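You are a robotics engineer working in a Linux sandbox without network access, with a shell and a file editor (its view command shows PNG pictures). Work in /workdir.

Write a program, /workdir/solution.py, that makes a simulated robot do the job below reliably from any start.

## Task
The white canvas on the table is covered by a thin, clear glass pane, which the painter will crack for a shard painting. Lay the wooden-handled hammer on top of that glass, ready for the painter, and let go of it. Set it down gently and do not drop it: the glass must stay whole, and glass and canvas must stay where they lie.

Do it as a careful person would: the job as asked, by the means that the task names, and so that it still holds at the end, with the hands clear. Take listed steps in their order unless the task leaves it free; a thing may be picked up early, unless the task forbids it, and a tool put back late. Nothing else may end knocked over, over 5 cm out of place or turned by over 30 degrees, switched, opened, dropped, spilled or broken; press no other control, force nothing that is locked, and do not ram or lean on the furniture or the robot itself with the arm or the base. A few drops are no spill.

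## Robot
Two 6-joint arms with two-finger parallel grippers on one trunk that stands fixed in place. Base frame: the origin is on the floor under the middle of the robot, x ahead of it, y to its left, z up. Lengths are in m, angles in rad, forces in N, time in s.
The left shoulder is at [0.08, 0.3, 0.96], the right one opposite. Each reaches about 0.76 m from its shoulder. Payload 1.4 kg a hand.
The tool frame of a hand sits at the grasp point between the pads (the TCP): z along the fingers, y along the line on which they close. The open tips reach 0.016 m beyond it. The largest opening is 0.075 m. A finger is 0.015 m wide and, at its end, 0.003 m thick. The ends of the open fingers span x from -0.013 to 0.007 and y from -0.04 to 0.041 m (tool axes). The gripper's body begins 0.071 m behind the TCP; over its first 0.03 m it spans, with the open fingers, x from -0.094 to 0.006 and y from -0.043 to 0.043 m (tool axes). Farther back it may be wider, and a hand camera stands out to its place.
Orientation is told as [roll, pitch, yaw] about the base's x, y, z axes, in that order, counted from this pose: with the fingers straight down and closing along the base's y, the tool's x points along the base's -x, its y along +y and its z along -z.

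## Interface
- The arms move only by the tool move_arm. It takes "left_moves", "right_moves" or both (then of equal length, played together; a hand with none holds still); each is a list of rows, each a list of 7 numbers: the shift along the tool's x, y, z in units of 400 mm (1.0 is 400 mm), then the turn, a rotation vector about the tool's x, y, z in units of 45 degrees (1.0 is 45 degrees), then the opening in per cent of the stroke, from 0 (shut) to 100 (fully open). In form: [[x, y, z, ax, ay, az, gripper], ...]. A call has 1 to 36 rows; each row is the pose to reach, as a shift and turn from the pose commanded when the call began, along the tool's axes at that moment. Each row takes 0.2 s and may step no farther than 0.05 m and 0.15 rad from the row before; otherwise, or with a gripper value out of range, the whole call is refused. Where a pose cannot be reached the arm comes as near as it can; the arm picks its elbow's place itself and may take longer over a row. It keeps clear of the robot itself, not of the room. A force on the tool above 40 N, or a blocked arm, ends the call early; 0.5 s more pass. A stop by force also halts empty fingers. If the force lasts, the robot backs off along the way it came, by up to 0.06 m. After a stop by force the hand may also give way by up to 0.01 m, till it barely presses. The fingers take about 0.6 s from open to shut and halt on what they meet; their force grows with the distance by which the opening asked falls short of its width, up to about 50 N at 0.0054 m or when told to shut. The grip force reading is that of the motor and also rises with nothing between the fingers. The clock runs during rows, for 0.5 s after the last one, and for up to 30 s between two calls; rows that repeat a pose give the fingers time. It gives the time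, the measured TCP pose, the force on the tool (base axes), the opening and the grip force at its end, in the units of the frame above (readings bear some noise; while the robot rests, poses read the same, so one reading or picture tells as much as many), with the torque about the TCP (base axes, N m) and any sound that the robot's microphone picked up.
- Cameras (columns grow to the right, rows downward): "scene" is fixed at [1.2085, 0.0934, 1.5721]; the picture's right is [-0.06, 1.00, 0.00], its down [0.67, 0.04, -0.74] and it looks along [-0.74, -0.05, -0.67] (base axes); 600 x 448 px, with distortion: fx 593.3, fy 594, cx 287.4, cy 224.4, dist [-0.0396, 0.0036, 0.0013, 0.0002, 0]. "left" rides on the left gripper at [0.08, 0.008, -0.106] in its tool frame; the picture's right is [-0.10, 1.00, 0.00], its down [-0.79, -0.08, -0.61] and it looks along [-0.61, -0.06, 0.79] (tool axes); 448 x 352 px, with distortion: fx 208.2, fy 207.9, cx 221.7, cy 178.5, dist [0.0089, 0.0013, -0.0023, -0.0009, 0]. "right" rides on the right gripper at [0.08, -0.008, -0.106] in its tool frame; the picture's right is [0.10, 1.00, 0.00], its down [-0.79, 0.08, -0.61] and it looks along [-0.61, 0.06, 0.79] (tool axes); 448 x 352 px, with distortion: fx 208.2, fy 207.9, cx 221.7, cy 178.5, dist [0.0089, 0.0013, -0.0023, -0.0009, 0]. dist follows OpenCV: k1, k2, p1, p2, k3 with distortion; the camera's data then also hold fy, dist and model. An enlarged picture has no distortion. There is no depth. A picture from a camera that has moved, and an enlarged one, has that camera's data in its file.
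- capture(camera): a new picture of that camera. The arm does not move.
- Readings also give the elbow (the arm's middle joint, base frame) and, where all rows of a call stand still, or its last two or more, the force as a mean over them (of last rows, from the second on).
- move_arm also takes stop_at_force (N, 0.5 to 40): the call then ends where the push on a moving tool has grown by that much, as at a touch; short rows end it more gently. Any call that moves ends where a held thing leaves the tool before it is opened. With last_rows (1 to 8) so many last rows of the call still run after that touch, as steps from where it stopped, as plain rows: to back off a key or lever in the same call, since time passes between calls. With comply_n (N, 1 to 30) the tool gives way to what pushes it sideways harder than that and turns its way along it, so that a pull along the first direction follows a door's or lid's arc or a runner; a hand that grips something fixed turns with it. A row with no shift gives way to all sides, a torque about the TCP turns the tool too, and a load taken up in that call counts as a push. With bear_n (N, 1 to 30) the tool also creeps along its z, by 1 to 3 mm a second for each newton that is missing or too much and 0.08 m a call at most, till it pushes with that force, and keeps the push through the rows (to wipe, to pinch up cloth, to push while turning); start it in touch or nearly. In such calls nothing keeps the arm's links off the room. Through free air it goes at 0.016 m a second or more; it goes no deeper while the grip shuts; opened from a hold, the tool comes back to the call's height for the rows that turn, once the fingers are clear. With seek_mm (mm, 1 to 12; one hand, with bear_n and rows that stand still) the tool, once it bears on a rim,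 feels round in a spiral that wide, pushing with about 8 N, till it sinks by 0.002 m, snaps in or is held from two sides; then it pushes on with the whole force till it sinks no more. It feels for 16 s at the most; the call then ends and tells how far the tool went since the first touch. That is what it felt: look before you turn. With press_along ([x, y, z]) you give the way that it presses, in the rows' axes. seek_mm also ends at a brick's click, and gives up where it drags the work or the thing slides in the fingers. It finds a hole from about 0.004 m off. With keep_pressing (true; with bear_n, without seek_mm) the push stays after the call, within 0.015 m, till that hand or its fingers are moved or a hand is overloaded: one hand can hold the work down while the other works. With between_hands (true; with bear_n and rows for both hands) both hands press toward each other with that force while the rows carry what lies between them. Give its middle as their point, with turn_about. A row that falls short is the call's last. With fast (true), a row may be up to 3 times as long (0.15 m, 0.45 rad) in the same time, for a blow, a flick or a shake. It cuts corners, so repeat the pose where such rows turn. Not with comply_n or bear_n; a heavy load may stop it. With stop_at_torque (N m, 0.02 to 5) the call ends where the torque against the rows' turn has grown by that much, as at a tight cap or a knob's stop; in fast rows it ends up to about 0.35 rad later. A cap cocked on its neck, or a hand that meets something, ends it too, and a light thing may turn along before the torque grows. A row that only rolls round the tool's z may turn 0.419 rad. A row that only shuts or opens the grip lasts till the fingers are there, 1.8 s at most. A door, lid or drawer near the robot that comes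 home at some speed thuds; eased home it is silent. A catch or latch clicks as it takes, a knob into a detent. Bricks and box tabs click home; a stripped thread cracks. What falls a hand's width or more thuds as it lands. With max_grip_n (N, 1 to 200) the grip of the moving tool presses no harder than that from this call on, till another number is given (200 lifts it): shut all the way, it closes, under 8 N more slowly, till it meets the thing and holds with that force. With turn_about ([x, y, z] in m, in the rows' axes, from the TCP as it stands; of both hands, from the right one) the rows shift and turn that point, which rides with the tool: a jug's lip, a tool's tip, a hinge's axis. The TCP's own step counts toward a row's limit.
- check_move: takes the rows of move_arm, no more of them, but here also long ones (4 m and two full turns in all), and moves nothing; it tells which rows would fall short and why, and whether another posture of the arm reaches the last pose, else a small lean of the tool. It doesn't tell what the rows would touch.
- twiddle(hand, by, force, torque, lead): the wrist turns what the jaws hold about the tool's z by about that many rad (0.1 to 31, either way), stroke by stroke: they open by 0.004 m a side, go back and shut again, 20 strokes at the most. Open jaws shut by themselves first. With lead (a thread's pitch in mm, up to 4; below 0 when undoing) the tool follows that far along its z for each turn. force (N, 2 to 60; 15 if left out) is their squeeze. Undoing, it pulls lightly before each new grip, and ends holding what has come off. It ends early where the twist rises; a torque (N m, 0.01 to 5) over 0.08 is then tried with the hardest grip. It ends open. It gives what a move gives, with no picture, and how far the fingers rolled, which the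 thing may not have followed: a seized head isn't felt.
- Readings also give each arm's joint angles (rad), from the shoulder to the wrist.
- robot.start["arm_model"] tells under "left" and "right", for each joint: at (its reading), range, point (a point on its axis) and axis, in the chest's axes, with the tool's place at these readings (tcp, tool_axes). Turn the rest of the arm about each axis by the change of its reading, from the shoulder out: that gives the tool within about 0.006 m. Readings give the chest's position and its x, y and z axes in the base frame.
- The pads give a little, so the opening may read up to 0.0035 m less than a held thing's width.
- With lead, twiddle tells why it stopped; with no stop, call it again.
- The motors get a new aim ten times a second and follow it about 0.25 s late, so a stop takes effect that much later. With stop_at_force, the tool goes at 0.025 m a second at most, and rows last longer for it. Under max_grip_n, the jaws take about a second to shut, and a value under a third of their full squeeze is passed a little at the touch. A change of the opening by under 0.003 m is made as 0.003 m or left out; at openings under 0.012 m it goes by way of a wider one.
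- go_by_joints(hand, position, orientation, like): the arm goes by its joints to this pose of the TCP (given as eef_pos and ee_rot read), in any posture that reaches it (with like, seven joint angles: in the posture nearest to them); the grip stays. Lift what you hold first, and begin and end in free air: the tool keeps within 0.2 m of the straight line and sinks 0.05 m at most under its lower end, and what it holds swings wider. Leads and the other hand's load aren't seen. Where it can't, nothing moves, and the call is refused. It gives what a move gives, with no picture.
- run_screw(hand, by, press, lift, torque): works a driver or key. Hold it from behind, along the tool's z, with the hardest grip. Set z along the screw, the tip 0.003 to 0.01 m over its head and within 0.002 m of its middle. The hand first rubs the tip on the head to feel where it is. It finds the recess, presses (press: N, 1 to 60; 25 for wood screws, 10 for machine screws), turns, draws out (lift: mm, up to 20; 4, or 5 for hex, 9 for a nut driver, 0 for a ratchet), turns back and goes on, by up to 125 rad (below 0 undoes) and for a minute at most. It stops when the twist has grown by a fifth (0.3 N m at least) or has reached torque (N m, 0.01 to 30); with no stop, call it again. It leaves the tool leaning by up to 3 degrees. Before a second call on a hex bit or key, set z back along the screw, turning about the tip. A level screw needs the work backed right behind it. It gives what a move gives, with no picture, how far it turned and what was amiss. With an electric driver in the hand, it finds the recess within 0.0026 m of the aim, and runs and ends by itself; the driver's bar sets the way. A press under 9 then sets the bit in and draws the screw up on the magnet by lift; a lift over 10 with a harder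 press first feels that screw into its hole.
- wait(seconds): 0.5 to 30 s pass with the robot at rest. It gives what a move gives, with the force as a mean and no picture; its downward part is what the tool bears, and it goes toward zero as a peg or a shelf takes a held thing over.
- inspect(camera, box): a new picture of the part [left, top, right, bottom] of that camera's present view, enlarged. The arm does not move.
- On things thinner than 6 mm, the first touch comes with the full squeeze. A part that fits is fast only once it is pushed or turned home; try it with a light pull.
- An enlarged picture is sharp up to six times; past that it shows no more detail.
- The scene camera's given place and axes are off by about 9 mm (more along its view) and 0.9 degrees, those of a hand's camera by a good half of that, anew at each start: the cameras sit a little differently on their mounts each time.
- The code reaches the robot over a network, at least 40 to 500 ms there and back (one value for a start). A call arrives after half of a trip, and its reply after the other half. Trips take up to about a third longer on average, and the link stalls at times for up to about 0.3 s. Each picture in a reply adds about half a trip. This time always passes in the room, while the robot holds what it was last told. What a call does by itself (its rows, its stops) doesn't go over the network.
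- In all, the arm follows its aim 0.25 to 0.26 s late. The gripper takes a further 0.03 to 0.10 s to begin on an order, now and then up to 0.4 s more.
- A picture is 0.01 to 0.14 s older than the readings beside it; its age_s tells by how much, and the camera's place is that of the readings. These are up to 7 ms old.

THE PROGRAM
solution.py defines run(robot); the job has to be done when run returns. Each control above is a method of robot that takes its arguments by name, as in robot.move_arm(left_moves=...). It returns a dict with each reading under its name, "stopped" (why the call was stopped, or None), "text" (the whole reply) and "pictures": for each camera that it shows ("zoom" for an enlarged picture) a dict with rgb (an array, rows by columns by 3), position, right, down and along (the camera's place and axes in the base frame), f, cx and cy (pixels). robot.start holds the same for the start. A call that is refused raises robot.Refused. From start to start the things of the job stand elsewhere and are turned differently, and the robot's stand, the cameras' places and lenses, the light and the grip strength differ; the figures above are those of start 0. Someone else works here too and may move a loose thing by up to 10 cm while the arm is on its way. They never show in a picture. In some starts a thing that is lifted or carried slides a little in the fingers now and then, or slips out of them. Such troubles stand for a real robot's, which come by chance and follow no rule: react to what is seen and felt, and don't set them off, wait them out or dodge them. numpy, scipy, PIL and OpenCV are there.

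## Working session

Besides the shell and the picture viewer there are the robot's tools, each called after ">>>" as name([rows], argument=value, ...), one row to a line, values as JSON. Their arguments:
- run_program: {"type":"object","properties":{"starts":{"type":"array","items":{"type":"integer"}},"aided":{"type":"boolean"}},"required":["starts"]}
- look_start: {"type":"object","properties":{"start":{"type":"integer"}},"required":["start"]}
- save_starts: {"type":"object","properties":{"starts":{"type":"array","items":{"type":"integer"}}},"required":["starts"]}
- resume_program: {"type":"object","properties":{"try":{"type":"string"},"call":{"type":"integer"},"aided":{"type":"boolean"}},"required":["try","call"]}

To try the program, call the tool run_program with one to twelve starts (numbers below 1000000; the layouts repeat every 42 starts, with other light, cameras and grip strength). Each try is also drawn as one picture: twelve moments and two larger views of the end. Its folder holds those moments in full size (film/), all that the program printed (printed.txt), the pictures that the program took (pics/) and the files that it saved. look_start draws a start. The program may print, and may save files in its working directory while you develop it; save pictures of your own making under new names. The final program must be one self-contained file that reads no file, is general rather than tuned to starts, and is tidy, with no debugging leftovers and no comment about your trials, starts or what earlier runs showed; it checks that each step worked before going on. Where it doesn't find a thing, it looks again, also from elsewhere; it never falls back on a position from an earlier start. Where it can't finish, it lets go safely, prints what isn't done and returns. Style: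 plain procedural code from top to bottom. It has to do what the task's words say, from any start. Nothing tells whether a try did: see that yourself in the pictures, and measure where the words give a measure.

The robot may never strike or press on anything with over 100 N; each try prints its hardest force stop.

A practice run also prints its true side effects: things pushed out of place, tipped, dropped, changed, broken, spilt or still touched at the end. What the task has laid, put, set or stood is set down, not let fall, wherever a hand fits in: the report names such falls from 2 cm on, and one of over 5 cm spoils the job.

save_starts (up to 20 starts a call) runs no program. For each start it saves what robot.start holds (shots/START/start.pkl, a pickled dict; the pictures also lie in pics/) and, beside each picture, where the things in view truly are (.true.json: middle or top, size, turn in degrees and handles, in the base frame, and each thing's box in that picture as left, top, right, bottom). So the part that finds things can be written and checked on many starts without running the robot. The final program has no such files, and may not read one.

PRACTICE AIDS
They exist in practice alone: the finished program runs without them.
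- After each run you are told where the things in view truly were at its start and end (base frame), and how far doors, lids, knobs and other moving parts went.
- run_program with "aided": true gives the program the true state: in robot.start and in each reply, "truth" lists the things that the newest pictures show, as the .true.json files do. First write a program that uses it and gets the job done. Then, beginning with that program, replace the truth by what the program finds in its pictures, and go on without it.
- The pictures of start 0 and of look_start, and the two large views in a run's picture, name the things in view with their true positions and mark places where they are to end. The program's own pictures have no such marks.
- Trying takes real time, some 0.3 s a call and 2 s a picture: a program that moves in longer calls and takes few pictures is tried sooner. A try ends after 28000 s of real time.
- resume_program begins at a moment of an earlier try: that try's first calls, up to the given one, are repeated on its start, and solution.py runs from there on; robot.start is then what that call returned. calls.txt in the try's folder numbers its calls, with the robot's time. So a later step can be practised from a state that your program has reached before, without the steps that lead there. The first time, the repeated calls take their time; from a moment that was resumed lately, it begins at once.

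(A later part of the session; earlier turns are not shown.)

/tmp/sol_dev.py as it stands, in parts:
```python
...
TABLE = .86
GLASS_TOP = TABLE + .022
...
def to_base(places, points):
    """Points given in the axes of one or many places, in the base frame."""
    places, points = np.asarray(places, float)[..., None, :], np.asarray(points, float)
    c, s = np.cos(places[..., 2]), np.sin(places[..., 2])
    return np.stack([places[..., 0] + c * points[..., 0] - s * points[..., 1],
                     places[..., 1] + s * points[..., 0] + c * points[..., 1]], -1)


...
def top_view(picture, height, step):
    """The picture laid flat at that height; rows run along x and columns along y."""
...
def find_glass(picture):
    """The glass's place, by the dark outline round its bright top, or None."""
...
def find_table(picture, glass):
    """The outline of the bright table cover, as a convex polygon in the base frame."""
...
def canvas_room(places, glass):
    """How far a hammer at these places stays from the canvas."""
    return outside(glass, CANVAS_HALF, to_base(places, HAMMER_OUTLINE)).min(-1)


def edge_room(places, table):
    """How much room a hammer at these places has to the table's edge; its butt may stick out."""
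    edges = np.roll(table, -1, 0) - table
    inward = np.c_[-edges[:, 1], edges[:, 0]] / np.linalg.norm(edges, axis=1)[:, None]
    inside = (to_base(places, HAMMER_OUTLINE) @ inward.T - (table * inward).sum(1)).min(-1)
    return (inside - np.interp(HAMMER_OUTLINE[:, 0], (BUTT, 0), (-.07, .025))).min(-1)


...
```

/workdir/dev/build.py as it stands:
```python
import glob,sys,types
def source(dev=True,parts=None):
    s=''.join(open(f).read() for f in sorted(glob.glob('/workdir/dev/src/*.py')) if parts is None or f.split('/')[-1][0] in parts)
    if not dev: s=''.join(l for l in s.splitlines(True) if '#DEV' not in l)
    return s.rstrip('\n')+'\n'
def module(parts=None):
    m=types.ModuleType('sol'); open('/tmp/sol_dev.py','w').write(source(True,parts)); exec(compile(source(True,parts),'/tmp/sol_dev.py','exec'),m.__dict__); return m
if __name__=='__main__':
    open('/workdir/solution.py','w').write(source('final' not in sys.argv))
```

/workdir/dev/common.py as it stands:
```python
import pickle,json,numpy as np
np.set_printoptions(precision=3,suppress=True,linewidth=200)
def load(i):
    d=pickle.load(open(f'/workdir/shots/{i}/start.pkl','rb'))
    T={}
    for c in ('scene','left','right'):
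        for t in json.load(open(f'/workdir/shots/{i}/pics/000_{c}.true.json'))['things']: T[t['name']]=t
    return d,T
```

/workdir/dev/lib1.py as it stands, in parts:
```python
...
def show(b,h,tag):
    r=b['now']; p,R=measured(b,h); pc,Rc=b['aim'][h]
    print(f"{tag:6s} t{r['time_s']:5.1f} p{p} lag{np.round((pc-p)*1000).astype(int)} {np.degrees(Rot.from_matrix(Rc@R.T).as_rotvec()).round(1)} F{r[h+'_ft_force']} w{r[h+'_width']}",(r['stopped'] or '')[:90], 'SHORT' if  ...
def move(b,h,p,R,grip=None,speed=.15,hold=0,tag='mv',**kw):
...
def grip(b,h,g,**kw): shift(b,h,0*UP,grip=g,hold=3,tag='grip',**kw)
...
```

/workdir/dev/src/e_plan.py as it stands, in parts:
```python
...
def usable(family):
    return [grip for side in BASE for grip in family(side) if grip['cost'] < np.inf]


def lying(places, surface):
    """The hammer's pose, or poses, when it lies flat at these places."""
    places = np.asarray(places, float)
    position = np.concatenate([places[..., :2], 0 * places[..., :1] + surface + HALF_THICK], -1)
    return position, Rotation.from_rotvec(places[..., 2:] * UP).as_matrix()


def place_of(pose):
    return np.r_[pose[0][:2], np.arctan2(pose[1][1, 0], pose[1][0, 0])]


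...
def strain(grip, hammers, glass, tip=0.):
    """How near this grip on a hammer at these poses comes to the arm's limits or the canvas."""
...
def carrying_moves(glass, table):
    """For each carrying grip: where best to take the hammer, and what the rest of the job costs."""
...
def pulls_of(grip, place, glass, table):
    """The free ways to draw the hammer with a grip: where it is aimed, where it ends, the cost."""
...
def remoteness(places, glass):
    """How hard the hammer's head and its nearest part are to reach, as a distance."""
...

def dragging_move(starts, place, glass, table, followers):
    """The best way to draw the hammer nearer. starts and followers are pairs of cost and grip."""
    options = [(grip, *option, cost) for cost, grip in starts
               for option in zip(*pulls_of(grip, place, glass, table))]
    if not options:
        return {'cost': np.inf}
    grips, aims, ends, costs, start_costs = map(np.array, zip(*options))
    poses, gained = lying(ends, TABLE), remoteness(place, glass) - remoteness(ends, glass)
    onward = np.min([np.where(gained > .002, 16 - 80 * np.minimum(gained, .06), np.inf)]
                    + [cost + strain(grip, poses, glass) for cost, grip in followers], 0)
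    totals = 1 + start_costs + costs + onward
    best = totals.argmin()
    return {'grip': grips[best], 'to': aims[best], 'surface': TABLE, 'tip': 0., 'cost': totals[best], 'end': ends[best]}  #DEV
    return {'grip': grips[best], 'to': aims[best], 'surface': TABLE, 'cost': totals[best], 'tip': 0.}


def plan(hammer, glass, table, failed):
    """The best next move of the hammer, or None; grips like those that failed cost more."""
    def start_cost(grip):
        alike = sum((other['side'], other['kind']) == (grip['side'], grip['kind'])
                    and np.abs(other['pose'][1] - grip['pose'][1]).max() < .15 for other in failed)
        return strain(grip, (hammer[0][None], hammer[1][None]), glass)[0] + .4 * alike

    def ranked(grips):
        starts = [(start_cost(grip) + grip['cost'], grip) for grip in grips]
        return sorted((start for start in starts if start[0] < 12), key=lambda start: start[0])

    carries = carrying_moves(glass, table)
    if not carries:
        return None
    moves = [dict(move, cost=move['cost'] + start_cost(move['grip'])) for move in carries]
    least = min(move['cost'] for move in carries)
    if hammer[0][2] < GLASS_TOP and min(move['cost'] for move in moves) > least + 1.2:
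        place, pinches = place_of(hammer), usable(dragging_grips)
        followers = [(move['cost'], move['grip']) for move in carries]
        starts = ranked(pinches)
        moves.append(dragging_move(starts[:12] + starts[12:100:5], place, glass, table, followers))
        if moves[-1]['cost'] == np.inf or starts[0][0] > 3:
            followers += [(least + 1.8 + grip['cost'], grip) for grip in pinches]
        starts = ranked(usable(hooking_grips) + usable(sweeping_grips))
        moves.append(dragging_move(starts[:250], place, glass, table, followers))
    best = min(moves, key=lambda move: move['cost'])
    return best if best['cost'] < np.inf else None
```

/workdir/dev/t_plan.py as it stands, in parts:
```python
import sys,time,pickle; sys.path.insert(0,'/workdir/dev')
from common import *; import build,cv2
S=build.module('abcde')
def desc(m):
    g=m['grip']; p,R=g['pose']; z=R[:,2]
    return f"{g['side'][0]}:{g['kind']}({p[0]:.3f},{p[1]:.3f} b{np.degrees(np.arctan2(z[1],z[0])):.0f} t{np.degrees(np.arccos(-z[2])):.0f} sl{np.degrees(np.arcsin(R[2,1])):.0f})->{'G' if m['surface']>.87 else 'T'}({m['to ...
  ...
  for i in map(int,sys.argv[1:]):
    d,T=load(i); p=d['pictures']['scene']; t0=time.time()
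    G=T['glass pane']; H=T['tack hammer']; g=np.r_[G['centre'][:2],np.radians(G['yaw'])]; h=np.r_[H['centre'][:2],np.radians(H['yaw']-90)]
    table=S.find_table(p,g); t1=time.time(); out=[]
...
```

View /workdir/pics/show.png

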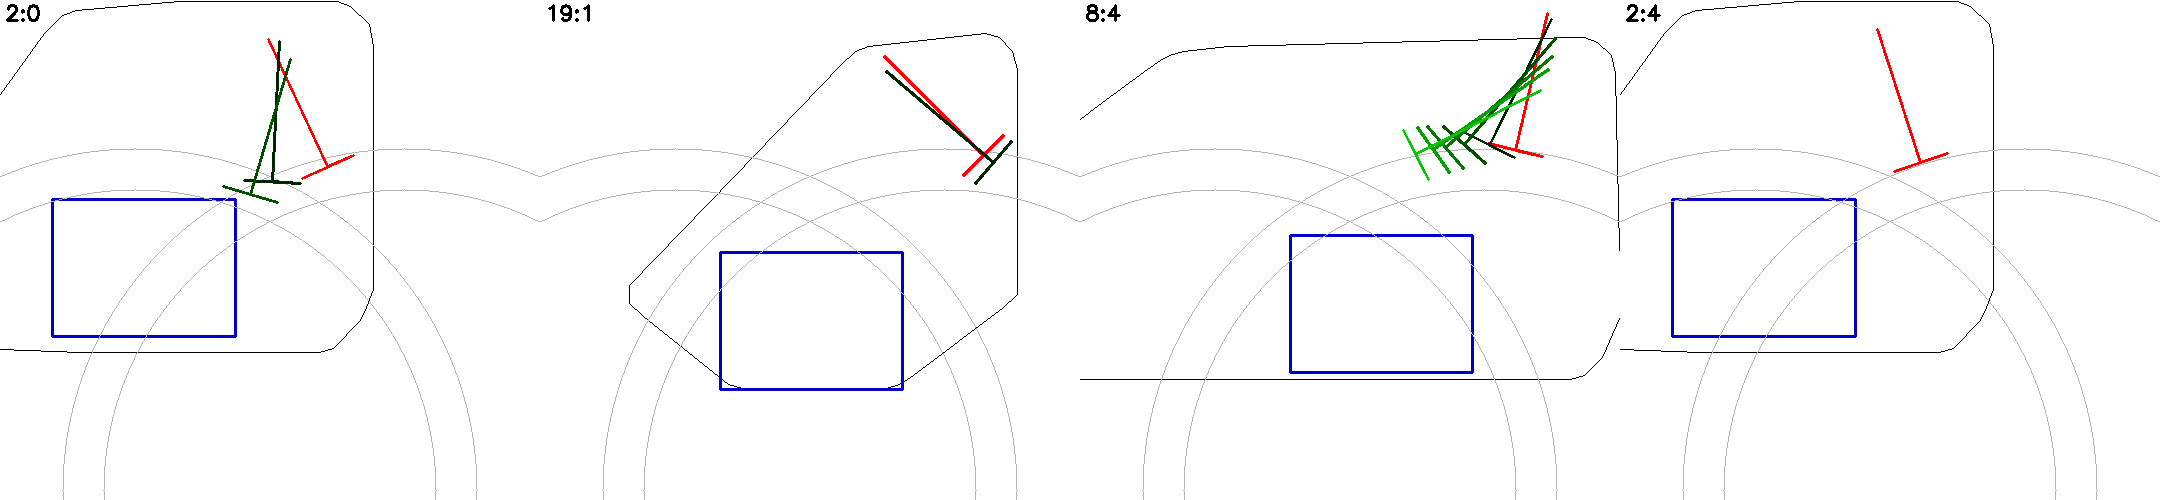

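```bash
cd /workdir && python3 - <<'EOF'
p='dev/src/e_plan.py'; s=open(p).read()
old=s[s.index('def dragging_move('):s.index('def plan(')]
new='''def dragging_move(starts, followers, pushers, place, glass, table):
    """The best way to draw the hammer nearer; the first three lists hold pairs of cost and grip.

    A move is judged by the grip that can follow it.  If that is only one that pushes again,
    the move has to bring the hammer nearer.
    """
    def cheapest(grips, places):
        poses = lying(places, TABLE)
        return np.min([cost + strain(grip, poses, glass) for cost, grip in grips], 0)

    options = [(grip, aim, end, 1 + cost + effort) for cost, grip in starts
               for aim, end, effort in zip(*pulls_of(grip, place, glass, table))]
    if not options:
        return {'cost': np.inf}
    grips, aims, ends, costs = map(np.array, zip(*options))
    totals = costs + cheapest(followers, ends)
    gained = remoteness(place, glass) - remoteness(ends, glass)
    hopes = costs + np.where(gained > .002, 14 - 80 * np.minimum(gained, .06), np.inf)
    if hopes.min() < totals.min():
        few = hopes.argsort()[:200]
        totals[few] = np.minimum(totals[few],
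                                 hopes[few] + .6 * np.minimum(cheapest(pushers, ends[few]), 15))
    best = totals.argmin()
    return {'grip': grips[best], 'to': aims[best], 'surface': TABLE, 'tip': 0., 'cost': totals[best], 'end': ends[best]}  #DEV
    return {'grip': grips[best], 'to': aims[best], 'surface': TABLE, 'cost': totals[best], 'tip': 0.}


'''
s=s.replace(old,new)
old=s[s.index('def plan('):]
new='''def plan(hammer, glass, table, failed):
    """The best next move of the hammer, or None; grips like those that failed cost more."""
    def start_cost(grip):
        alike = sum((other['side'], other['kind']) == (grip['side'], grip['kind'])
                    and np.abs(other['pose'][1] - grip['pose'][1]).max() < .15 for other in failed)
        return strain(grip, (hammer[0][None], hammer[1][None]), glass)[0] + .4 * alike

    def ranked(grips):
        starts = [(cost + start_cost(grip), grip) for cost, grip in grips]
        return sorted((start for start in starts if start[0] < 12), key=lambda start: start[0])

    carries = carrying_moves(glass, table)
    if not carries:
        return None
    moves = [dict(move, cost=move['cost'] + start_cost(move['grip'])) for move in carries]
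    least = min(move['cost'] for move in carries)
    if hammer[0][2] < GLASS_TOP and min(move['cost'] for move in moves) > least + 1.2:
        pinches = [(grip['cost'], grip) for grip in usable(dragging_grips)]
        pushers = [(grip['cost'], grip) for grip in usable(hooking_grips) + usable(sweeping_grips)]
        followers = [(move['cost'], move['grip']) for move in carries]
        scene, starts = (place_of(hammer), glass, table), ranked(pinches)
        moves.append(dragging_move(starts[:12] + starts[12:100:5], followers, pinches, *scene))
        if moves[-1]['cost'] == np.inf or starts[0][0] > 3:
            followers += [(least + 1.8 + cost, grip) for cost, grip in pinches]
        moves.append(dragging_move(ranked(pushers)[:250], followers, pushers, *scene))
    best = min(moves, key=lambda move: move['cost'])
    return best if best['cost'] < np.inf else None


'''
s=s.replace(old,new)
open(p,'w').write(s)
EOF
time python3 dev/t_case.py 2:0 19:1 8:4 34:0 40:0 22:0 7:0 9:0
```

```text
== 2:0
   r:sweep(0.132,-0.059 b168 t75 sl-71)->T(0.91,-0.09,-155) c19.2 rem 0.729
  NONE rem 0.722
== 19:1
   r:sweep(0.137,-0.043 b114 t75 sl-71)->T(0.89,-0.30,-135) c17.6 rem 0.714
  NONE rem 0.699
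== 8:4
   r:sweep(0.143,0.062 b180 t75 sl71)->T(0.95,-0.34,167) c18.2 rem 0.750
   r:sweep(0.135,0.059 b-156 t75 sl71)->T(0.94,-0.32,154) c19.3 rem 0.746
   r:sweep(0.125,0.048 b-138 t75 sl71)->T(0.92,-0.31,140) c17.9 rem 0.741
   r:sweep(0.128,0.045 b-126 t75 sl71)->T(0.90,-0.30,130) c17.9 rem 0.737
   r:sweep(0.130,0.044 b-120 t75 sl71)->T(0.88,-0.27,125) c20.3 rem 0.734
  NONE rem 0.732
== 34:0
   r:sweep(0.163,-0.030 b96 t62 sl-43)->T(0.79,-0.13,-98) c7.8 rem 0.704
   r:drag(0.151,-0.052 b90 t50 sl0)->T(0.70,-0.19,-128) c5.3 rem 0.682
   r:carry(0.100,0.000 b180 t43 sl0)->G(0.56,0.06,-120) c1.4 rem 0.509
== 40:0
   l:sweep(0.134,0.042 b-108 t75 sl71)->T(0.80,0.05,103) c15.9 rem 0.734
   l:sweep(0.158,0.037 b-96 t62 sl43)->T(0.76,0.14,91) c15.0 rem 0.704
   l:sweep(0.161,-0.021 b-90 t75 sl-71)->T(0.68,0.03,82) c8.4 rem 0.684
   l:drag(0.151,0.052 b-90 t38 sl0)->T(0.48,-0.08,45) c5.8 rem 0.635
   r:carry(0.085,0.000 b0 t32 sl0)->T(0.43,0.00,0) c2.3 rem 0.401
   l:carry(0.085,0.000 b0 t32 sl0)->G(0.44,0.36,90) c1.2 rem 0.424
== 22:0
   r:sweep(0.144,-0.026 b126 t62 sl-43)->T(0.78,-0.15,-124) c6.1 rem 0.676
   r:drag(0.151,-0.042 b90 t45 sl0)->T(0.64,-0.16,-120) c3.2 rem 0.634
   r:carry(0.085,0.000 b180 t38 sl0)->G(0.48,0.14,-90) c1.2 rem 0.464
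== 7:0
   r:sweep(0.143,-0.053 b126 t69 sl-61)->T(0.84,-0.26,-136) c10.2 rem 0.733
   r:drag(0.151,-0.042 b100 t50 sl0)->T(0.69,-0.25,-129) c6.3 rem 0.669
   r:carry(0.085,0.000 b180 t43 sl0)->G(0.49,0.00,-90) c1.4 rem 0.499
== 9:0
   r:hook(0.120,-0.008 b160 t60 sl-42)->T(0.75,-0.43,-158) c5.5 rem 0.659
   r:drag(0.151,-0.042 b90 t38 sl-0)->T(0.66,-0.37,-145) c2.6 rem 0.555
   r:carry(0.085,0.000 b180 t38 sl0)->G(0.44,0.01,-90) c1.2 rem 0.466
real	0m56.365s
user	0m54.702s
sys	0m0.649s
```

```bash
cd /workdir && cat > /tmp/dbg.py <<'EOF'
import sys; sys.path.insert(0,'/workdir/dev')
from t_plan import *
np.set_printoptions(precision=3,suppress=True,linewidth=200)
i=int(sys.argv[1]); d,T=load(i); p=d['pictures']['scene']; G=T['glass pane']; H=T['tack hammer']
off=np.array([.016,0,0]); g=np.r_[G['centre'][:2],np.radians(G['yaw'])]; h=np.r_[H['centre'][:2],np.radians(H['yaw']-90)]+off
table=S.find_table(p,g)+off[:2]; g=g+off
for k in range(2):
    ham=S.lying(h,S.TABLE); print('hammer',h,np.degrees(h[2]),'head corners',S.to_base(h,S.HEAD_CORNERS).round(3).tolist(),'canvas room',S.canvas_room(h,g),'edge',S.edge_room(h,table))
    st=[(gr['cost']+S.strain(gr,(ham[0][None],ham[1][None]),g)[0],gr) for gr in S.usable(S.hooking_grips)+S.usable(S.sweeping_grips)]
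    st=sorted([x for x in st if x[0]<12],key=lambda x:x[0]); print(len(st))
    for c,gr in st[:14]:
        a,e,cs=S.pulls_of(gr,h,g,table)
        print('  ',desc(dict(grip=gr,surface=0,to=h,tip=0,cost=c)),'gains',(S.remoteness(h,g)-S.remoteness(e,g)) if len(e) else None,cs)
    m=S.plan(ham,g,table,[])
    if m is None: break
    print('chosen',desc(m)); h=m['end']
EOF
python3 /tmp/dbg.py 2
```

```text
hammer [ 0.916 -0.065 -2.705] -155.0 head corners [[0.8, -0.188], [0.814, -0.181], [0.749, -0.074], [0.757, -0.071], [0.77, -0.133]] canvas room 0.14801118341786978 edge 0.01745785011043787
66
   r:sweep(0.134,-0.064 b-174 t75 sl-71)->T(0.92,-0.07,-155) c1.5 gains [-0.002 -0.004] [1.797 2.822]
   r:sweep(0.134,-0.067 b-168 t75 sl-71)->T(0.92,-0.07,-155) c1.5 gains [-0.005 -0.008] [1.761 2.767]
   r:sweep(0.134,-0.062 b180 t75 sl-71)->T(0.92,-0.07,-155) c1.5 gains [0.001 0.001] [1.822 2.857]
   r:sweep(0.135,-0.069 b-162 t75 sl-71)->T(0.92,-0.07,-155) c1.5 gains [-0.008 -0.013] [1.728 2.713]
   r:sweep(0.136,-0.071 b-156 t75 sl-71)->T(0.92,-0.07,-155) c1.6 gains [-0.011 -0.017 -0.023] [1.742 2.738 3.752]
   r:sweep(0.132,-0.062 b-174 t69 sl-61)->T(0.92,-0.07,-155) c1.6 gains [-0.002 -0.004] [1.862 2.86 ]
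   r:sweep(0.132,-0.064 b-168 t69 sl-61)->T(0.92,-0.07,-155) c1.6 gains [-0.005 -0.008] [1.878 2.865]
   r:sweep(0.132,-0.059 b180 t69 sl-61)->T(0.92,-0.07,-155) c1.7 gains [0.001 0.001] [1.87  2.876]
   r:sweep(0.132,-0.067 b-162 t69 sl-61)->T(0.92,-0.07,-155) c1.7 gains [-0.008 -0.013] [1.999 3.014]
   r:sweep(0.137,-0.073 b-150 t75 sl-71)->T(0.92,-0.07,-155) c1.7 gains [-0.013] [2.002]
   r:sweep(0.125,-0.060 b174 t75 sl-71)->T(0.92,-0.07,-155) c1.8 gains [0.004 0.006] [1.954 3.026]
   r:sweep(0.139,-0.061 b-174 t69 sl-61)->T(0.92,-0.07,-155) c1.8 gains [-0.002 -0.004] [1.735 2.709]
   r:sweep(0.139,-0.063 b-168 t69 sl-61)->T(0.92,-0.07,-155) c1.8 gains [-0.005 -0.008] [1.724 2.683]
   r:sweep(0.141,-0.064 b-174 t75 sl-71)->T(0.92,-0.07,-155) c1.8 gains [-0.002 -0.004] [1.717 2.702]
chosen r:sweep(0.132,-0.059 b168 t75 sl-71)->T(0.91,-0.09,-155) c19.2
hammer [ 0.913 -0.079 -2.592] -148.50702117239447 head corners [[0.812, -0.214], [0.826, -0.206], [0.749, -0.107], [0.757, -0.103], [0.776, -0.163]] canvas room 0.17774750300782943 edge -0.009235269457027719
68
   r:sweep(0.132,-0.059 b180 t69 sl-61)->T(0.91,-0.08,-149) c1.4 gains None []
   r:sweep(0.132,-0.062 b-174 t69 sl-61)->T(0.91,-0.08,-149) c1.5 gains None []
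   r:sweep(0.134,-0.062 b180 t75 sl-71)->T(0.91,-0.08,-149) c1.5 gains None []
   r:sweep(0.134,-0.064 b-174 t75 sl-71)->T(0.91,-0.08,-149) c1.5 gains None []
   r:sweep(0.125,-0.060 b174 t75 sl-71)->T(0.91,-0.08,-149) c1.5 gains None []
   r:sweep(0.132,-0.064 b-168 t69 sl-61)->T(0.91,-0.08,-149) c1.5 gains None []
   r:sweep(0.125,-0.058 b168 t75 sl-71)->T(0.91,-0.08,-149) c1.5 gains None []
   r:sweep(0.134,-0.067 b-168 t75 sl-71)->T(0.91,-0.08,-149) c1.5 gains None []
   r:sweep(0.135,-0.069 b-162 t75 sl-71)->T(0.91,-0.08,-149) c1.6 gains None []
   r:sweep(0.126,-0.056 b162 t75 sl-71)->T(0.91,-0.08,-149) c1.6 gains None []
   r:sweep(0.123,-0.057 b174 t69 sl-61)->T(0.91,-0.08,-149) c1.6 gains None []
   r:sweep(0.132,-0.067 b-162 t69 sl-61)->T(0.91,-0.08,-149) c1.6 gains None []
   r:sweep(0.136,-0.071 b-156 t75 sl-71)->T(0.91,-0.08,-149) c1.7 gains [-0.015] [1.737]
   r:sweep(0.124,-0.055 b168 t69 sl-61)->T(0.91,-0.08,-149) c1.7 gains None []
```

```bash
cd /workdir && python3 dev/build.py
```

```text
(no output)
```

>>> run_program(starts=[44,49,50,51,53,55,64,71,76,82], aided=true)

```text
start 44: the program ran to its end; ended at 264 s after 140 calls; force stops 0; side effects: none; picture: runs/027_start44/film.png
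truly, at the start (base frame, m): tack hammer middle [0.9, -0.065, 0.87], turned -65.0 degrees; glass pane middle [0.538, 0.28, 0.881], turned 90.0 degrees; white canvas middle [0.538, 0.28, 0.87], turned 90.0 degrees
truly, at the end (base frame, m): tack hammer middle [0.886, -0.014, 0.87], turned -84.0 degrees; glass pane middle [0.538, 0.28, 0.881], turned 90.0 degrees
Not done: the hammer did not get onto the glass.

start 49: the program ran to its end; ended at 1078 s after 428 calls; force stops 0; side effects: none; picture: runs/027_start49/film.png
truly, at the start (base frame, m): tack hammer middle [0.902, -0.153, 0.87], turned -46.0 degrees; glass pane middle [0.47, 0.003, 0.881], turned 90.0 degrees; white canvas middle [0.47, 0.003, 0.87], turned 90.0 degrees
truly, at the end (base frame, m): tack hammer middle [0.902, -0.153, 0.87], turned -46.0 degrees; glass pane middle [0.47, 0.003, 0.881], turned 90.0 degrees
Not done: the hammer did not get onto the glass.

start 50: the program ran to its end; ended at 152 s after 91 calls; force stops 0; side effects: none; picture: runs/027_start50/film.png
truly, at the start (base frame, m): tack hammer middle [0.893, -0.395, 0.869], turned -99.0 degrees; glass pane middle [0.459, -0.07, 0.881], turned 90.0 degrees; white canvas middle [0.459, -0.07, 0.87], turned 90.0 degrees
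truly, at the end (base frame, m): tack hammer middle [0.467, -0.097, 0.892], turned -1.0 degrees; glass pane middle [0.459, -0.07, 0.881], turned 90.0 degrees
The hammer lies on the glass.

start 51: the program ran to its end; ended at 274 s after 133 calls; force stops 0; side effects: none; picture: runs/027_start51/film.png
truly, at the start (base frame, m): tack hammer middle [0.854, -0.383, 0.87], turned -68.0 degrees; glass pane middle [0.42, 0.008, 0.881], turned 90.0 degrees; white canvas middle [0.42, 0.008, 0.87], turned 90.0 degrees
truly, at the end (base frame, m): tack hammer middle [0.421, 0.013, 0.892], turned -1.0 degrees; glass pane middle [0.42, 0.008, 0.881], turned 90.0 degrees
The hammer lies on the glass.

start 53: the program ran to its end; ended at 210 s after 142 calls; force stops 0; side effects: none; picture: runs/027_start53/film.png
truly, at the start (base frame, m): tack hammer middle [0.807, -0.009, 0.87], turned -62.0 degrees; glass pane middle [0.47, 0.38, 0.881], turned 90.0 degrees; white canvas middle [0.47, 0.38, 0.87], turned 90.0 degrees
truly, at the end (base frame, m): tack hammer middle [0.481, 0.371, 0.892], turned -22.0 degrees; glass pane middle [0.47, 0.38, 0.881], turned 90.0 degrees; white canvas middle [0.47, 0.38, 0.87], turned 90.0 degrees
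The hammer lies on the glass.

start 55: the program ran to its end; ended at 236 s after 144 calls; force stops 0; side effects: none; picture: runs/027_start55/film.png
truly, at the start (base frame, m): tack hammer middle [0.826, -0.152, 0.87], turned -93.0 degrees; glass pane middle [0.42, 0.065, 0.881], turned 90.0 degrees; white canvas middle [0.42, 0.065, 0.87], turned 90.0 degrees
truly, at the end (base frame, m): tack hammer middle [0.424, 0.064, 0.892], turned -2.0 degrees; glass pane middle [0.42, 0.065, 0.881], turned 90.0 degrees
The hammer lies on the glass.

start 64: the program ran to its end; ended at 220 s after 149 calls; force stops 0; side effects: none; picture: runs/027_start64/film.png
truly, at the start (base frame, m): tack hammer middle [0.823, -0.037, 0.87], turned -34.0 degrees; glass pane middle [0.47, 0.14, 0.881], turned 90.0 degrees; white canvas middle [0.47, 0.14, 0.87], turned 90.0 degrees
truly, at the end (base frame, m): tack hammer middle [0.48, 0.136, 0.892], turned -2.0 degrees; glass pane middle [0.47, 0.14, 0.881], turned 90.0 degrees
The hammer lies on the glass.

start 71: the program ran to its end; ended at 148 s after 95 calls; force stops 0; side effects: none; picture: runs/027_start71/film.png
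truly, at the start (base frame, m): tack hammer middle [0.867, -0.286, 0.87], turned -112.0 degrees; glass pane middle [0.47, 0.161, 0.881], turned 90.0 degrees; white canvas middle [0.47, 0.161, 0.87], turned 90.0 degrees
truly, at the end (base frame, m): tack hammer middle [0.465, 0.177, 0.892], turned -1.0 degrees; glass pane middle [0.47, 0.161, 0.881], turned 90.0 degrees
The hammer lies on the glass.

start 76: the program ran to its end; ended at 302 s after 194 calls; force stops 0; side effects: none; picture: runs/027_start76/film.png
truly, at the start (base frame, m): tack hammer middle [0.808, -0.075, 0.87], turned -8.0 degrees; glass pane middle [0.52, 0.047, 0.881], turned 90.0 degrees; white canvas middle [0.52, 0.047, 0.87], turned 90.0 degrees
truly, at the end (base frame, m): tack hammer middle [0.515, 0.048, 0.892], turned 0.0 degrees; glass pane middle [0.52, 0.047, 0.881], turned 90.0 degrees
The hammer lies on the glass.

start 82: the program ran to its end; ended at 507 s after 277 calls; force stops 0; side effects: none; picture: runs/027_start82/film.png
truly, at the start (base frame, m): tack hammer middle [0.825, -0.04, 0.87], turned -167.0 degrees; glass pane middle [0.42, 0.365, 0.881], turned 90.0 degrees; white canvas middle [0.42, 0.365, 0.87], turned 90.0 degrees
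truly, at the end (base frame, m): tack hammer middle [0.445, 0.342, 0.892], turned -148.0 degrees; glass pane middle [0.42, 0.365, 0.881], turned 90.0 degrees; white canvas middle [0.42, 0.365, 0.87], turned 90.0 degrees
The hammer lies on the glass.
```

```bash
cd /workdir && python3 dev/sum.py 027 | cut -c1-220
```

```text
== 44 (L2)
 28.4 r:sweep(0.150,0.062 b180 t75 sl71)->T(0.79,0.01,-155) c16.9 | t+1 @(0.900,-0.065,-155) @(0.900,-0.064,-155) @(0.897,-0.040,-163)
 101.4 r:sweep(0.136,0.062 b180 t75 sl71)->T(0.85,-0.00,-163) c17.0 | t+8 @(0.897,-0.035,-165) @(0.886,-0.014,-174)
 162.5 None |
 191.7 None |
 220.7 None |
 250.0 None |
== 49 (L7)
 29.1 r:sweep(0.132,-0.053 b156 t69 sl-61)->T(0.93,-0.23,-140) c19.2 | FAILED
 68.1 r:sweep(0.135,-0.050 b144 t69 sl-61)->T(0.90,-0.24,-139) c18.7 | FAILED
 105.6 r:sweep(0.126,-0.050 b156 t69 sl-61)->T(0.92,-0.21,-139) c18.8 | [hand#11 0.69] FAILED
 146.1 r:sweep(0.135,-0.050 b144 t69 sl-61)->T(0.90,-0.24,-139) c18.4 | FAILED
 188.3 r:sweep(0.135,-0.050 b144 t69 sl-61)->T(0.91,-0.23,-139) c18.7 | FAILED
 230.6 r:sweep(0.126,-0.050 b156 t69 sl-61)->T(0.92,-0.21,-139) c19.0 | [hand#23 0.686] FAILED
 271.7 r:sweep(0.135,-0.050 b144 t69 sl-61)->T(0.90,-0.24,-138) c19.1 | FAILED
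 311.3 r:sweep(0.132,-0.053 b156 t69 sl-61)->T(0.93,-0.21,-139) c19.7 | [hand#31 0.682] FAILED
 353.1 r:sweep(0.135,-0.050 b144 t69 sl-61)->T(0.91,-0.23,-138) c19.4 | FAILED
 393.2 r:sweep(0.135,-0.050 b144 t69 sl-61)->T(0.90,-0.24,-139) c19.8 | FAILED
 435.7 r:sweep(0.132,-0.053 b156 t69 sl-61)->T(0.93,-0.21,-139) c20.1 | FAILED
 476.8 r:sweep(0.126,-0.050 b156 t69 sl-61)->T(0.93,-0.21,-140) c20.5 | [hand#47 0.674] FAILED
 518.4 r:sweep(0.130,-0.048 b138 t75 sl-71)->T(0.92,-0.18,-139) c20.2 | [hand#51 0.67] FAILED
 563.5 r:sweep(0.132,-0.053 b156 t69 sl-61)->T(0.93,-0.21,-139) c21.1 | [hand#55 0.678] FAILED
 604.1 r:sweep(0.135,-0.050 b144 t69 sl-61)->T(0.90,-0.24,-139) c20.7 | FAILED
 642.1 r:sweep(0.135,-0.050 b144 t69 sl-61)->T(0.90,-0.24,-139) c20.7 | FAILED
 680.9 r:sweep(0.129,-0.050 b144 t75 sl-71)->T(0.93,-0.18,-139) c21.4 | [hand#67 0.676] FAILED
 723.1 r:sweep(0.126,-0.050 b156 t69 sl-61)->T(0.92,-0.21,-139) c21.3 | FAILED
 763.2 r:sweep(0.135,-0.050 b144 t69 sl-61)->T(0.90,-0.25,-139) c21.5 | FAILED
 802.6 r:sweep(0.126,-0.050 b156 t69 sl-61)->T(0.92,-0.21,-139) c21.7 | FAILED
 846.4 r:sweep(0.132,-0.053 b156 t69 sl-61)->T(0.93,-0.21,-139) c22.2 | FAILED
 888.3 r:sweep(0.135,-0.050 b144 t69 sl-61)->T(0.90,-0.24,-139) c22.0 | FAILED
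 928.5 r:sweep(0.130,-0.048 b138 t75 sl-71)->T(0.92,-0.18,-138) c21.2 | [hand#91 0.695] FAILED
 970.7 r:sweep(0.130,-0.048 b138 t75 sl-71)->T(0.92,-0.18,-139) c21.3 | [hand#95 0.657] FAILED
 1011.1 r:sweep(0.135,-0.050 b144 t69 sl-61)->T(0.89,-0.24,-138) c22.2 | FAILED
 1051.6 r:sweep(0.130,-0.048 b138 t75 sl-71)->T(0.92,-0.18,-138) c21.9 | [hand#103 0.676] FAILED
== 50 (L8)
 27.3 r:hook(0.113,0.002 b-170 t64 sl-28)->T(0.82,-0.39,172) c5.8 | t-6 @(0.893,-0.395,-189)
 81.6 r:carry(0.115,0.000 b180 t47 sl0)->G(0.47,-0.09,-90) c2.3 | t+1 @(0.826,-0.378,-185) w0.022 down-6 tilt0 margins 0.017 0.017
== 51 (L9)
 30.5 r:hook(0.116,-0.008 b170 t60 sl-42)->T(0.74,-0.43,-157) c5.2 | t-1 @(0.854,-0.383,-158)
 91.5 r:drag(0.151,-0.042 b90 t38 sl-0)->T(0.66,-0.36,-146) c2.6 | t-2 @(0.745,-0.400,-147) w0.017 down+0
 162.6 r:carry(0.085,0.000 b180 t38 sl0)->G(0.42,0.01,-90) c1.2 | FAILED
 197.4 r:carry(0.085,0.000 b180 t24 sl0)->G(0.42,0.01,-90) c1.1 | t+1 @(0.600,-0.353,-146) w0.022 down-2 tilt0 margins 0.038 0.035
== 53 (L11)
 27.8 r:hook(0.112,-0.008 b180 t60 sl-42)->T(0.70,-0.07,-152) c4.6 | t+1 @(0.807,-0.009,-152)
 80.0 r:carry(0.100,0.000 b180 t38 sl0)->T(0.60,0.00,-180) c2.4 | t+5 @(0.688,-0.033,-137) w0.022 down+1 tilt0
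 152.1 l:carry(0.085,0.000 b180 t38 sl0)->G(0.49,0.38,-110) c1.3 | t+10 @(0.598,0.007,-180) w0.022 down-7 tilt0 margins 0.013 0.013
== 55 (L13)
 28.9 r:hook(0.110,0.004 b-170 t55 sl-20)->T(0.77,-0.14,179) c4.5 | t-8 @(0.826,-0.152,-183)
 83.0 r:drag(0.112,0.000 b-170 t45 sl0)->T(0.75,-0.22,-176) c3.5 | t+2 @(0.780,-0.143,-178) w0.022 down+3
 143.4 r:carry(0.100,0.000 b180 t38 sl0)->G(0.42,0.07,-90) c1.2 | t+3 @(0.745,-0.212,-168) w0.022 down-6 tilt0 [hand#18 0.61]
 220.6 None | margins 0.039 0.034
== 64 (L22) [scene#2 0.574]
 26.3 r:sweep(0.144,-0.026 b126 t62 sl-43)->T(0.79,-0.14,-126) c6.5 | t-1 @(0.823,-0.037,-124) @(0.740,-0.100,-105) [scene#11 0.534]
 95.4 r:drag(0.151,-0.042 b90 t45 sl0)->T(0.66,-0.13,-121) c3.1 | t-8 @(0.738,-0.101,-104) w0.019 down-2 [scene#16 0.579]
 159.1 r:carry(0.085,0.000 b180 t43 sl0)->G(0.48,0.15,-90) c1.3 | t-4 @(0.654,-0.125,-121) w0.022 down+2 tilt1 margins 0.031 0.031
== 71 (L29)
 28.2 r:hook(0.116,0.008 b-170 t60 sl42)->T(0.74,-0.24,159) c3.7 | t+3 @(0.867,-0.286,-202)
 77.7 r:carry(0.100,0.000 b180 t43 sl0)->G(0.46,0.16,-90) c1.3 | t-3 @(0.744,-0.262,-210) w0.022 down-2 tilt0 margins 0.043 0.029
== 76 (L34) [scene#2 0.436]
 37.5 r:sweep(0.163,-0.030 b96 t62 sl-43)->T(0.75,-0.18,-99) c6.3 | t-3 @(0.808,-0.075,-98) @(0.743,-0.148,-81) [scene#12 0.461]
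 106.0 r:drag(0.151,-0.042 b90 t50 sl0)->T(0.72,-0.19,-99) c12.2 | t-5 w0.018 down+1 [scene#17 0.586]
 174.6 r:drag(0.151,-0.042 b90 t38 sl-0)->T(0.72,-0.19,-133) c3.6 | t-8 @(0.705,-0.193,-98) w0.017 down-3 [scene#22 0.525]
 240.3 r:carry(0.115,0.000 b180 t43 sl0)->G(0.52,0.05,-90) c1.6 | t-5 @(0.715,-0.184,-131) w0.022 down-1 tilt1 margins 0.037 0.036
== 82 (L40)
 28.7 l:sweep(0.134,0.042 b-108 t75 sl71)->T(0.78,0.07,101) c11.0 | t+11 @(0.825,-0.040,-257) @(0.824,-0.037,-258) @(0.804,-0.014,-264)
 114.8 l:sweep(0.139,0.039 b-102 t69 sl61)->T(0.76,0.09,94) c9.1 | t+8 @(0.803,-0.012,-265) @(0.739,0.093,75)
 198.8 l:sweep(0.161,-0.014 b-90 t75 sl-71)->T(0.65,-0.01,74) c8.9 | tNone @(0.739,0.091,75) @(0.669,-0.014,77)
 291.5 l:drag(0.151,0.052 b-90 t38 sl0)->T(0.60,-0.05,110) c4.8 | t+7 w0.019 down-2
 372.8 l:carry(0.100,0.000 b180 t38 sl0)->G(0.44,0.34,120) c2.0 | [hand#35 0.581] FAILED
 417.6 l:carry(0.100,0.000 b180 t38 sl0)->G(0.44,0.34,120) c2.4 | [hand#39 0.68] t+6 @(0.608,-0.049,-249) w0.022 down-8 tilt1 margins 0.034 0.024
```

```bash
cd /workdir && sed -n 1,48p runs/027_start49/log.txt | cut -c1-230; echo ======; tail -32 runs/027_start55/log.txt | grep -v '   \. ' | cut -c1-230
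```

```text
   1.6    . l [-0.007  0.382  0.964 -0.014 -0.005  0.004] err [ 2 -1  5 16  0  0] lead [ 2 -1  5 16  0  0] F [-1  0 -3] 0.075
   5.2    . l [ 1.247  0.251  1.004  0.269  0.001 -0.002] err [  3  -1  -4 -19  -1   2] lead [ 5 -2  0 -5 -1  2] F [1 2 1] 0.075
   7.7    . r [ 0.007  0.383  0.963 -0.005 -0.007 -0.003] err [-2 -2  5 17  0 -3] lead [-2 -2  5 17  0 -3] F [-3  0 -4] 0.075
  11.2    . r [-1.246  0.25   1.006  0.27  -0.001 -0.005] err [ -4   0  -6 -20   1   5] lead [-5 -2 -1 -5  1  3] F [1 1 0] 0.075
  12.2    . r [-1.25   0.247  0.997  0.237 -0.004  0.01 ] err [  0   3   3  13   4 -10] lead [-8  1 -2 -8  6 -3] F [ 1 -2  2] 0.075
  12.2 glass [0.521 0.021 1.571] 0.925
  12.2 fit scene #0 0.921 [ 0.936 -0.134  0.87 ] -136 vs truth [-38.  10.   0.] [ 0.   0.  -0.4] tilt 0 [0.858, 0.881]
  25.1    . r [0.028 0.511 0.984 0.786 0.001 0.003] err [82 18 -9 14 -1 -3] lead [  4   2  -7 -18  -1  -3] F [-14  -2  -4] 0.075
  26.5    . r [ 0.106  0.529  0.982  0.811 -0.001  0.001] err [  4   0  -6 -11   1  -1] lead [  4   0  -6 -11   1  -1] F [-11  -1  -3] 0.075
  27.5    . r [ 0.113  0.53   0.965  0.78   0.001 -0.001] err [-3 -1 10 20 -1  1] lead [ 4  0 -1  0  0  0] F [-8 -1 -2] 0.075
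  28.3    . r [0.111 0.531 0.967 0.787 0.001 0.001] err [-1 -2  8 13 -1 -1] lead [ 3 -2  6 11 -1 -1] F [10  0  2] 0.075
  29.1    . r [ 0.113  0.529  0.973  0.793 -0.001 -0.001] err [-3  0  3  7  1  1] lead [ 0 -2  8 17  1  0] F [-11  -2  -4] 0.075
  29.1 fit hand #1 0.958 [ 0.943 -0.154  0.903] -140 vs guess [ 9. 14. 20.] [ 4.5  3.  -3.4] vs truth [-29.  24.  28.] [ 4.5  3.  -3.8] tilt 0 [0.858, 0.881]
  29.1 fit scene #2 0.921 [ 0.936 -0.134  0.871] -136 vs truth [-38.  10.   0.] [ 0.   0.  -0.4] tilt 0 [0.858, 0.881]
  29.1 glass [0.524 0.004 1.571] 0.914
  29.1 PLAN r:sweep(0.132,-0.053 b156 t69 sl-61)->T(0.93,-0.23,-140) c19.2
  39.1    . r [ 0.192  0.574  1.016  1.297  0.062 -1.291] err [  4   2 -15 -12   6  -1] lead [ 4  2 -6 -3  6 -1] F [-16  -3  -2] 0.05
  40.1    . r [ 0.197  0.575  1.008  1.299  0.067 -1.288] err [  0   0  -7 -14   1  -4] lead [  3   2 -12 -16   7  -5] F [-1 -1  0] 0.05
  41.3    . r [ 0.197  0.577  0.965  1.283  0.068 -1.288] err [ 0 -1 -1  3  0 -4] lead [  3   1 -12 -12   7  -8] F [0 0 1] 0.05
  41.3 fit hand #3 0.733 [ 0.905 -0.142  0.897] -137 vs guess [ 21. -30.  -3.] [-0.7  0.6  2.5] vs truth [-10.  -7.  22.] [ 3.9  3.5 -1.2] tilt 0 [0.858, 0.881]
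  41.3 FAILED
  44.7    . r [ 0.197  0.577  0.997  1.274  0.068 -1.295] err [-1 -1 12 12  0  3] lead [ 2  0  1 -1  7 -5] F [ 0 -1 -2] 0.05
  45.5    . r [ 0.197  0.576  1.006  1.279  0.067 -1.293] err [0 0 3 7 1 1] lead [ 2  0  3  5  8 -4] F [-9 -2 -2] 0.05
  50.0    . r [-0.74   0.368  1.004  0.618  0.034 -0.465] err [-510 -118   -4 -368  -34  465] lead [  1  -3   2   0 -10   9] F [ 6 -5  3] 0.075
  53.2    . r [-1.242  0.252  1.002  0.259  0.002 -0.006] err [-8 -2 -2 -9 -2  6] lead [-8 -2  0 -7 -2  6] F [ 2 -2  1] 0.075
  53.2 glass [0.524 0.004 1.571] 0.914
  53.2 fit scene #4 0.94 [ 0.938 -0.149  0.87 ] -136 vs truth [-29.  22.   0.] [0. 0. 0.] tilt 0 [0.858, 0.881]
  65.8    . r [ 0.011  0.511  0.981  0.782 -0.004  0.004] err [79 18 -6 18  4 -4] lead [  2   2  -4 -14   4  -4] F [-12   1  -5] 0.075
  67.1    . r [ 0.087  0.527  0.982  0.817 -0.004  0.001] err [  3   2  -7 -17   4  -1] lead [  3   2  -7 -17   4  -1] F [-10  -2  -4] 0.075
  68.1    . r [0.092 0.53  0.974 0.792 0.003 0.001] err [-2 -1  1  8 -3 -1] lead [  4   3 -11 -23   3  -3] F [5 1 2] 0.075
  68.1 fit hand #5 0.966 [ 0.936 -0.152  0.898] -139 vs guess [ 4. -5. 15.] [ 3.4  2.8 -3.2] vs truth [-25.  18.  24.] [ 3.4  2.8 -3.2] tilt 0 [0.858, 0.881]
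  68.1 fit scene #6 0.94 [ 0.938 -0.149  0.87 ] -136 vs truth [-29.  22.   0.] [0. 0. 0.] tilt 0 [0.858, 0.881]
  68.1 glass [0.521 0.006 1.571] 0.925
  68.1 PLAN r:sweep(0.135,-0.050 b144 t69 sl-61)->T(0.90,-0.24,-139) c18.7
  78.1    . r [ 0.239  0.581  0.996  1.266 -0.152 -1.184] err [ 4  2  4  9 -5 -7] lead [ 4  2 -6 -3 -5 -7] F [1 0 1] 0.05
  79.5    . r [ 0.241  0.584  0.963  1.277 -0.156 -1.19 ] err [ 2 -1 -2 -2 -1 -1] lead [ 5  0 -9 -6 -6 -7] F [4 1 2] 0.05
  79.5 fit hand #7 0.728 [ 0.908 -0.147  0.894] -139 vs guess [ 18. -21.  -1.] [-0.7 -1.   0.6] vs truth [-9. -4. 21.] [ 2.6  1.9 -2.6] tilt 0 [0.858, 0.881]
  79.5 FAILED
  83.0    . r [ 0.243  0.581  1.003  1.282 -0.157 -1.192] err [-1  1  3 -7 -1  1] lead [  4   1  -6 -12  -6  -6] F [-9 -2 -1] 0.05
  87.6    . r [-0.712  0.374  0.996  0.616 -0.064 -0.438] err [-538 -124    4 -366   64  438] lead [-1 -4  0 -2  7  9] F [ 5 -3  2] 0.075
  90.8    . r [-1.246  0.252  0.994  0.248 -0.006 -0.003] err [-4 -2  6  2  6  3] lead [-4 -2  0 -4  6  3] F [ 1 -4  2] 0.075
  91.6    . r [-1.254  0.248  0.999  0.232  0.004  0.002] err [ 4  2  1 18 -4 -2] lead [-3 -1  5 16  7  3] F [ 2  0 -3] 0.075
  91.6 glass [0.521 0.006 1.571] 0.926
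  91.6 fit scene #8 0.952 [ 0.935 -0.148  0.87 ] -136 vs truth [-27.  20.   0.] [ 0.   0.  -0.1] tilt 0 [0.858, 0.881]
 104.2    . r [ 0.012  0.511  0.982  0.782 -0.001  0.005] err [80 18 -7 18  1 -5] lead [  2   2  -5 -14   1  -5] F [-13  -1  -4] 0.075
 105.6    . r [ 0.086  0.529  0.976  0.807 -0.001  0.003] err [ 6  0  0 -7  1 -3] lead [ 6  0  0 -7  1 -3] F [10  1  2] 0.075
 105.6 fit hand #9 0.967 [ 0.932 -0.152  0.897] -139 vs guess [ 5. -4. 14.] [ 3.1  3.  -2.7] vs truth [-23.  16.  23.] [ 3.1  3.  -2.7] tilt 0 [0.858, 0.881]
 105.6 fit scene #10 0.952 [ 0.935 -0.148  0.871] -136 vs truth [-27.  20.   0.] [ 0.   0.  -0.1] tilt 0 [0.858, 0.881]
======
 193.8 set down 0.903 expected 0.909 lag [-0.003  0.001 -0.014  0.032  0.015 -0.001]
 193.8 truth down [0.424, 0.064, 0.89] -91.0 0 [0.878, 0.901]
 193.8 truth down [0.424, 0.064, 0.89] -91.0 0 [0.878, 0.901]
 207.5 glass [ 0.487 -0.345  1.623] 0.567
 207.5 fit scene #17 0.984 [0.389 0.073 0.871] -91 vs truth [ -8. -34. -22.] [-0.   0.   0.6] tilt 0 [0.88, 0.904]
 220.6 fit hand #18 0.61 [0.44  0.077 0.89 ] -94 vs guess [-5. 47. 18.] [ 5.9 -4.2 -2.2] vs truth [-14.  13.   4.] [ 5.9 -4.1 -1.7] tilt 0 [0.88, 0.904]
 220.6 fit scene #19 0.984 [0.389 0.073 0.871] -91 vs truth [ -8. -34. -21.] [-0.   0.   0.6] tilt 0 [0.88, 0.904]
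 220.6 glass [0.431 0.066 1.571] 0.754
 220.6 PLAN None
 234.4 glass [0.431 0.066 1.571] 0.754
 234.4 fit scene #20 1.0 [0.437 0.068 0.893] -92 vs truth [-5. 13.  1.] [0.  0.  0.1] tilt 0 [0.88, 0.904]
 234.4 margins 0.039 0.034
```

```bash
cd /workdir && grep -h " glass " runs/027_start55/log.txt; cat dev/show.py; python3 dev/show.py 027_start55:0,17 027_start76:0,2
```

```text
  11.5 glass [0.401 0.069 1.571] 0.806
  28.9 glass [0.424 0.071 1.571] 0.801
  66.7 glass [0.426 0.071 1.571] 0.805
  83.0 glass [0.424 0.066 1.571] 0.818
 131.3 glass [0.424 0.066 1.571] 0.819
 143.4 glass [0.421 0.074 1.571] 0.805
 207.5 glass [ 0.487 -0.345  1.623] 0.567
 220.6 glass [0.431 0.066 1.571] 0.754
 234.4 glass [0.431 0.066 1.571] 0.754
"""python3 dev/show.py RUNDIR [idx...] -> pics/show.png with overlays of logged fits"""
import sys,pickle; sys.path.insert(0,'/workdir/dev')
import build,cv2,numpy as np
S=build.module('abcde')
def draw(e,txt,size=(400,314)):
    p=e['picture']; im=p['rgb'].copy()
    if e['pose'] is not None:
        pts=S.outline(p,e['pose'])[:,:3]
        for q in S.project(p,pts@e['pose'][1].T+e['pose'][0]): cv2.circle(im,tuple(np.clip(q,-1e4,1e4).astype(int).tolist()),1 if e['kind']=='hand' else 0,(0,255,0),-1)
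    im=cv2.resize(im,size); cv2.putText(im,txt,(4,size[1]-8),0,.55,(255,255,0),2); return im
def sheet(ims,cols=5,out='/workdir/pics/show.png'):
    ims=list(ims); cols=min(cols,len(ims))
    while len(ims)%cols: ims.append(ims[0]*0)
    cv2.imwrite(out,np.vstack([np.hstack(ims[i:i+cols]) for i in range(0,len(ims),cols)])[...,::-1])
if __name__=='__main__':
    ims=[]
    for a in sys.argv[1:]:
        d,_,idx=a.partition(':'); F=pickle.load(open(f'/workdir/runs/{d}/fits.pkl','rb'))
        idx=[int(i) for i in idx.split(',')] if idx else [i for i,e in enumerate(F) if e['kind']!='scene']
        ims+=[draw(F[i],f"{d[9:]} #{i} {F[i]['kind']} {F[i]['shown']:.2f}") for i in idx]
    sheet(ims)
```

View /workdir/pics/show.png

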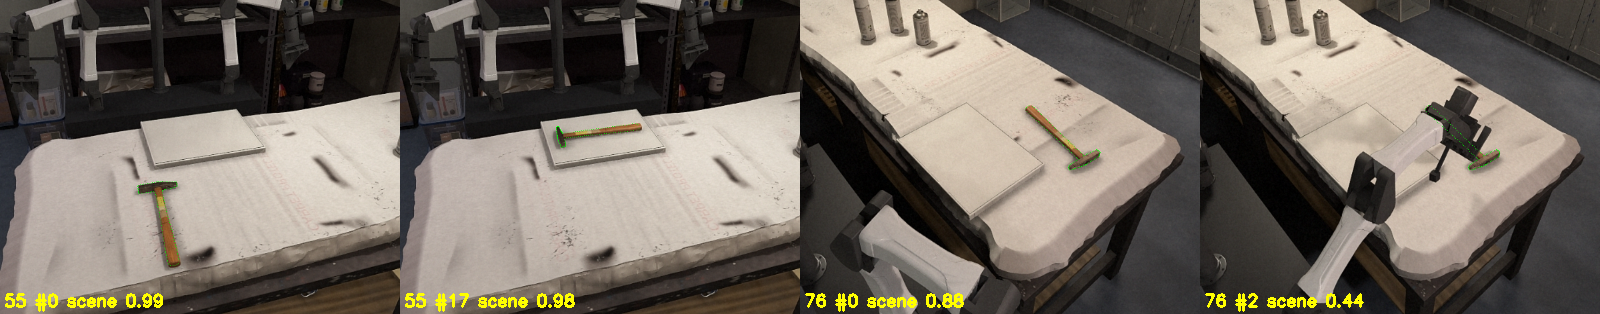

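```bash
cd /workdir && cat > /tmp/g.py <<'EOF'
import sys,pickle; sys.path.insert(0,'/workdir/dev')
import build,cv2,numpy as np
np.set_printoptions(precision=3,suppress=True,linewidth=200)
S=build.module('abcdef')
F=pickle.load(open('/workdir/runs/027_start55/fits.pkl','rb'))
ims=[]
for i in (0,12,17,20):
    p=F[i]['picture']; print(i,F[i]['kind'],p['position'],p['along'],S.find_glass(p),S.DEBUG)
    v=S.top_view(p,S.GLASS_TOP,.0025).mean(-1); ims.append(np.clip(v[20:220,140:500]*220,0,255).astype(np.uint8))
cv2.imwrite('/workdir/pics/show.png',cv2.resize(np.vstack([np.hstack(ims[:2]),np.hstack(ims[2:])]),None,fx=2,fy=2))
EOF
python3 /tmp/g.py
```

```text
0 scene [ 1.675 -0.295  1.637] [-0.812  0.209 -0.545] [0.401 0.069 1.571] 0.8057337
12 scene [ 1.676 -0.293  1.636] [-0.807  0.214 -0.55 ] [0.424 0.066 1.571] 0.786654
17 scene [ 1.676 -0.294  1.636] [-0.808  0.214 -0.549] [ 0.487 -0.345  1.623] 0.56657565
20 scene [ 1.676 -0.294  1.636] [-0.805  0.215 -0.552] [0.431 0.066 1.571] 0.753946
```

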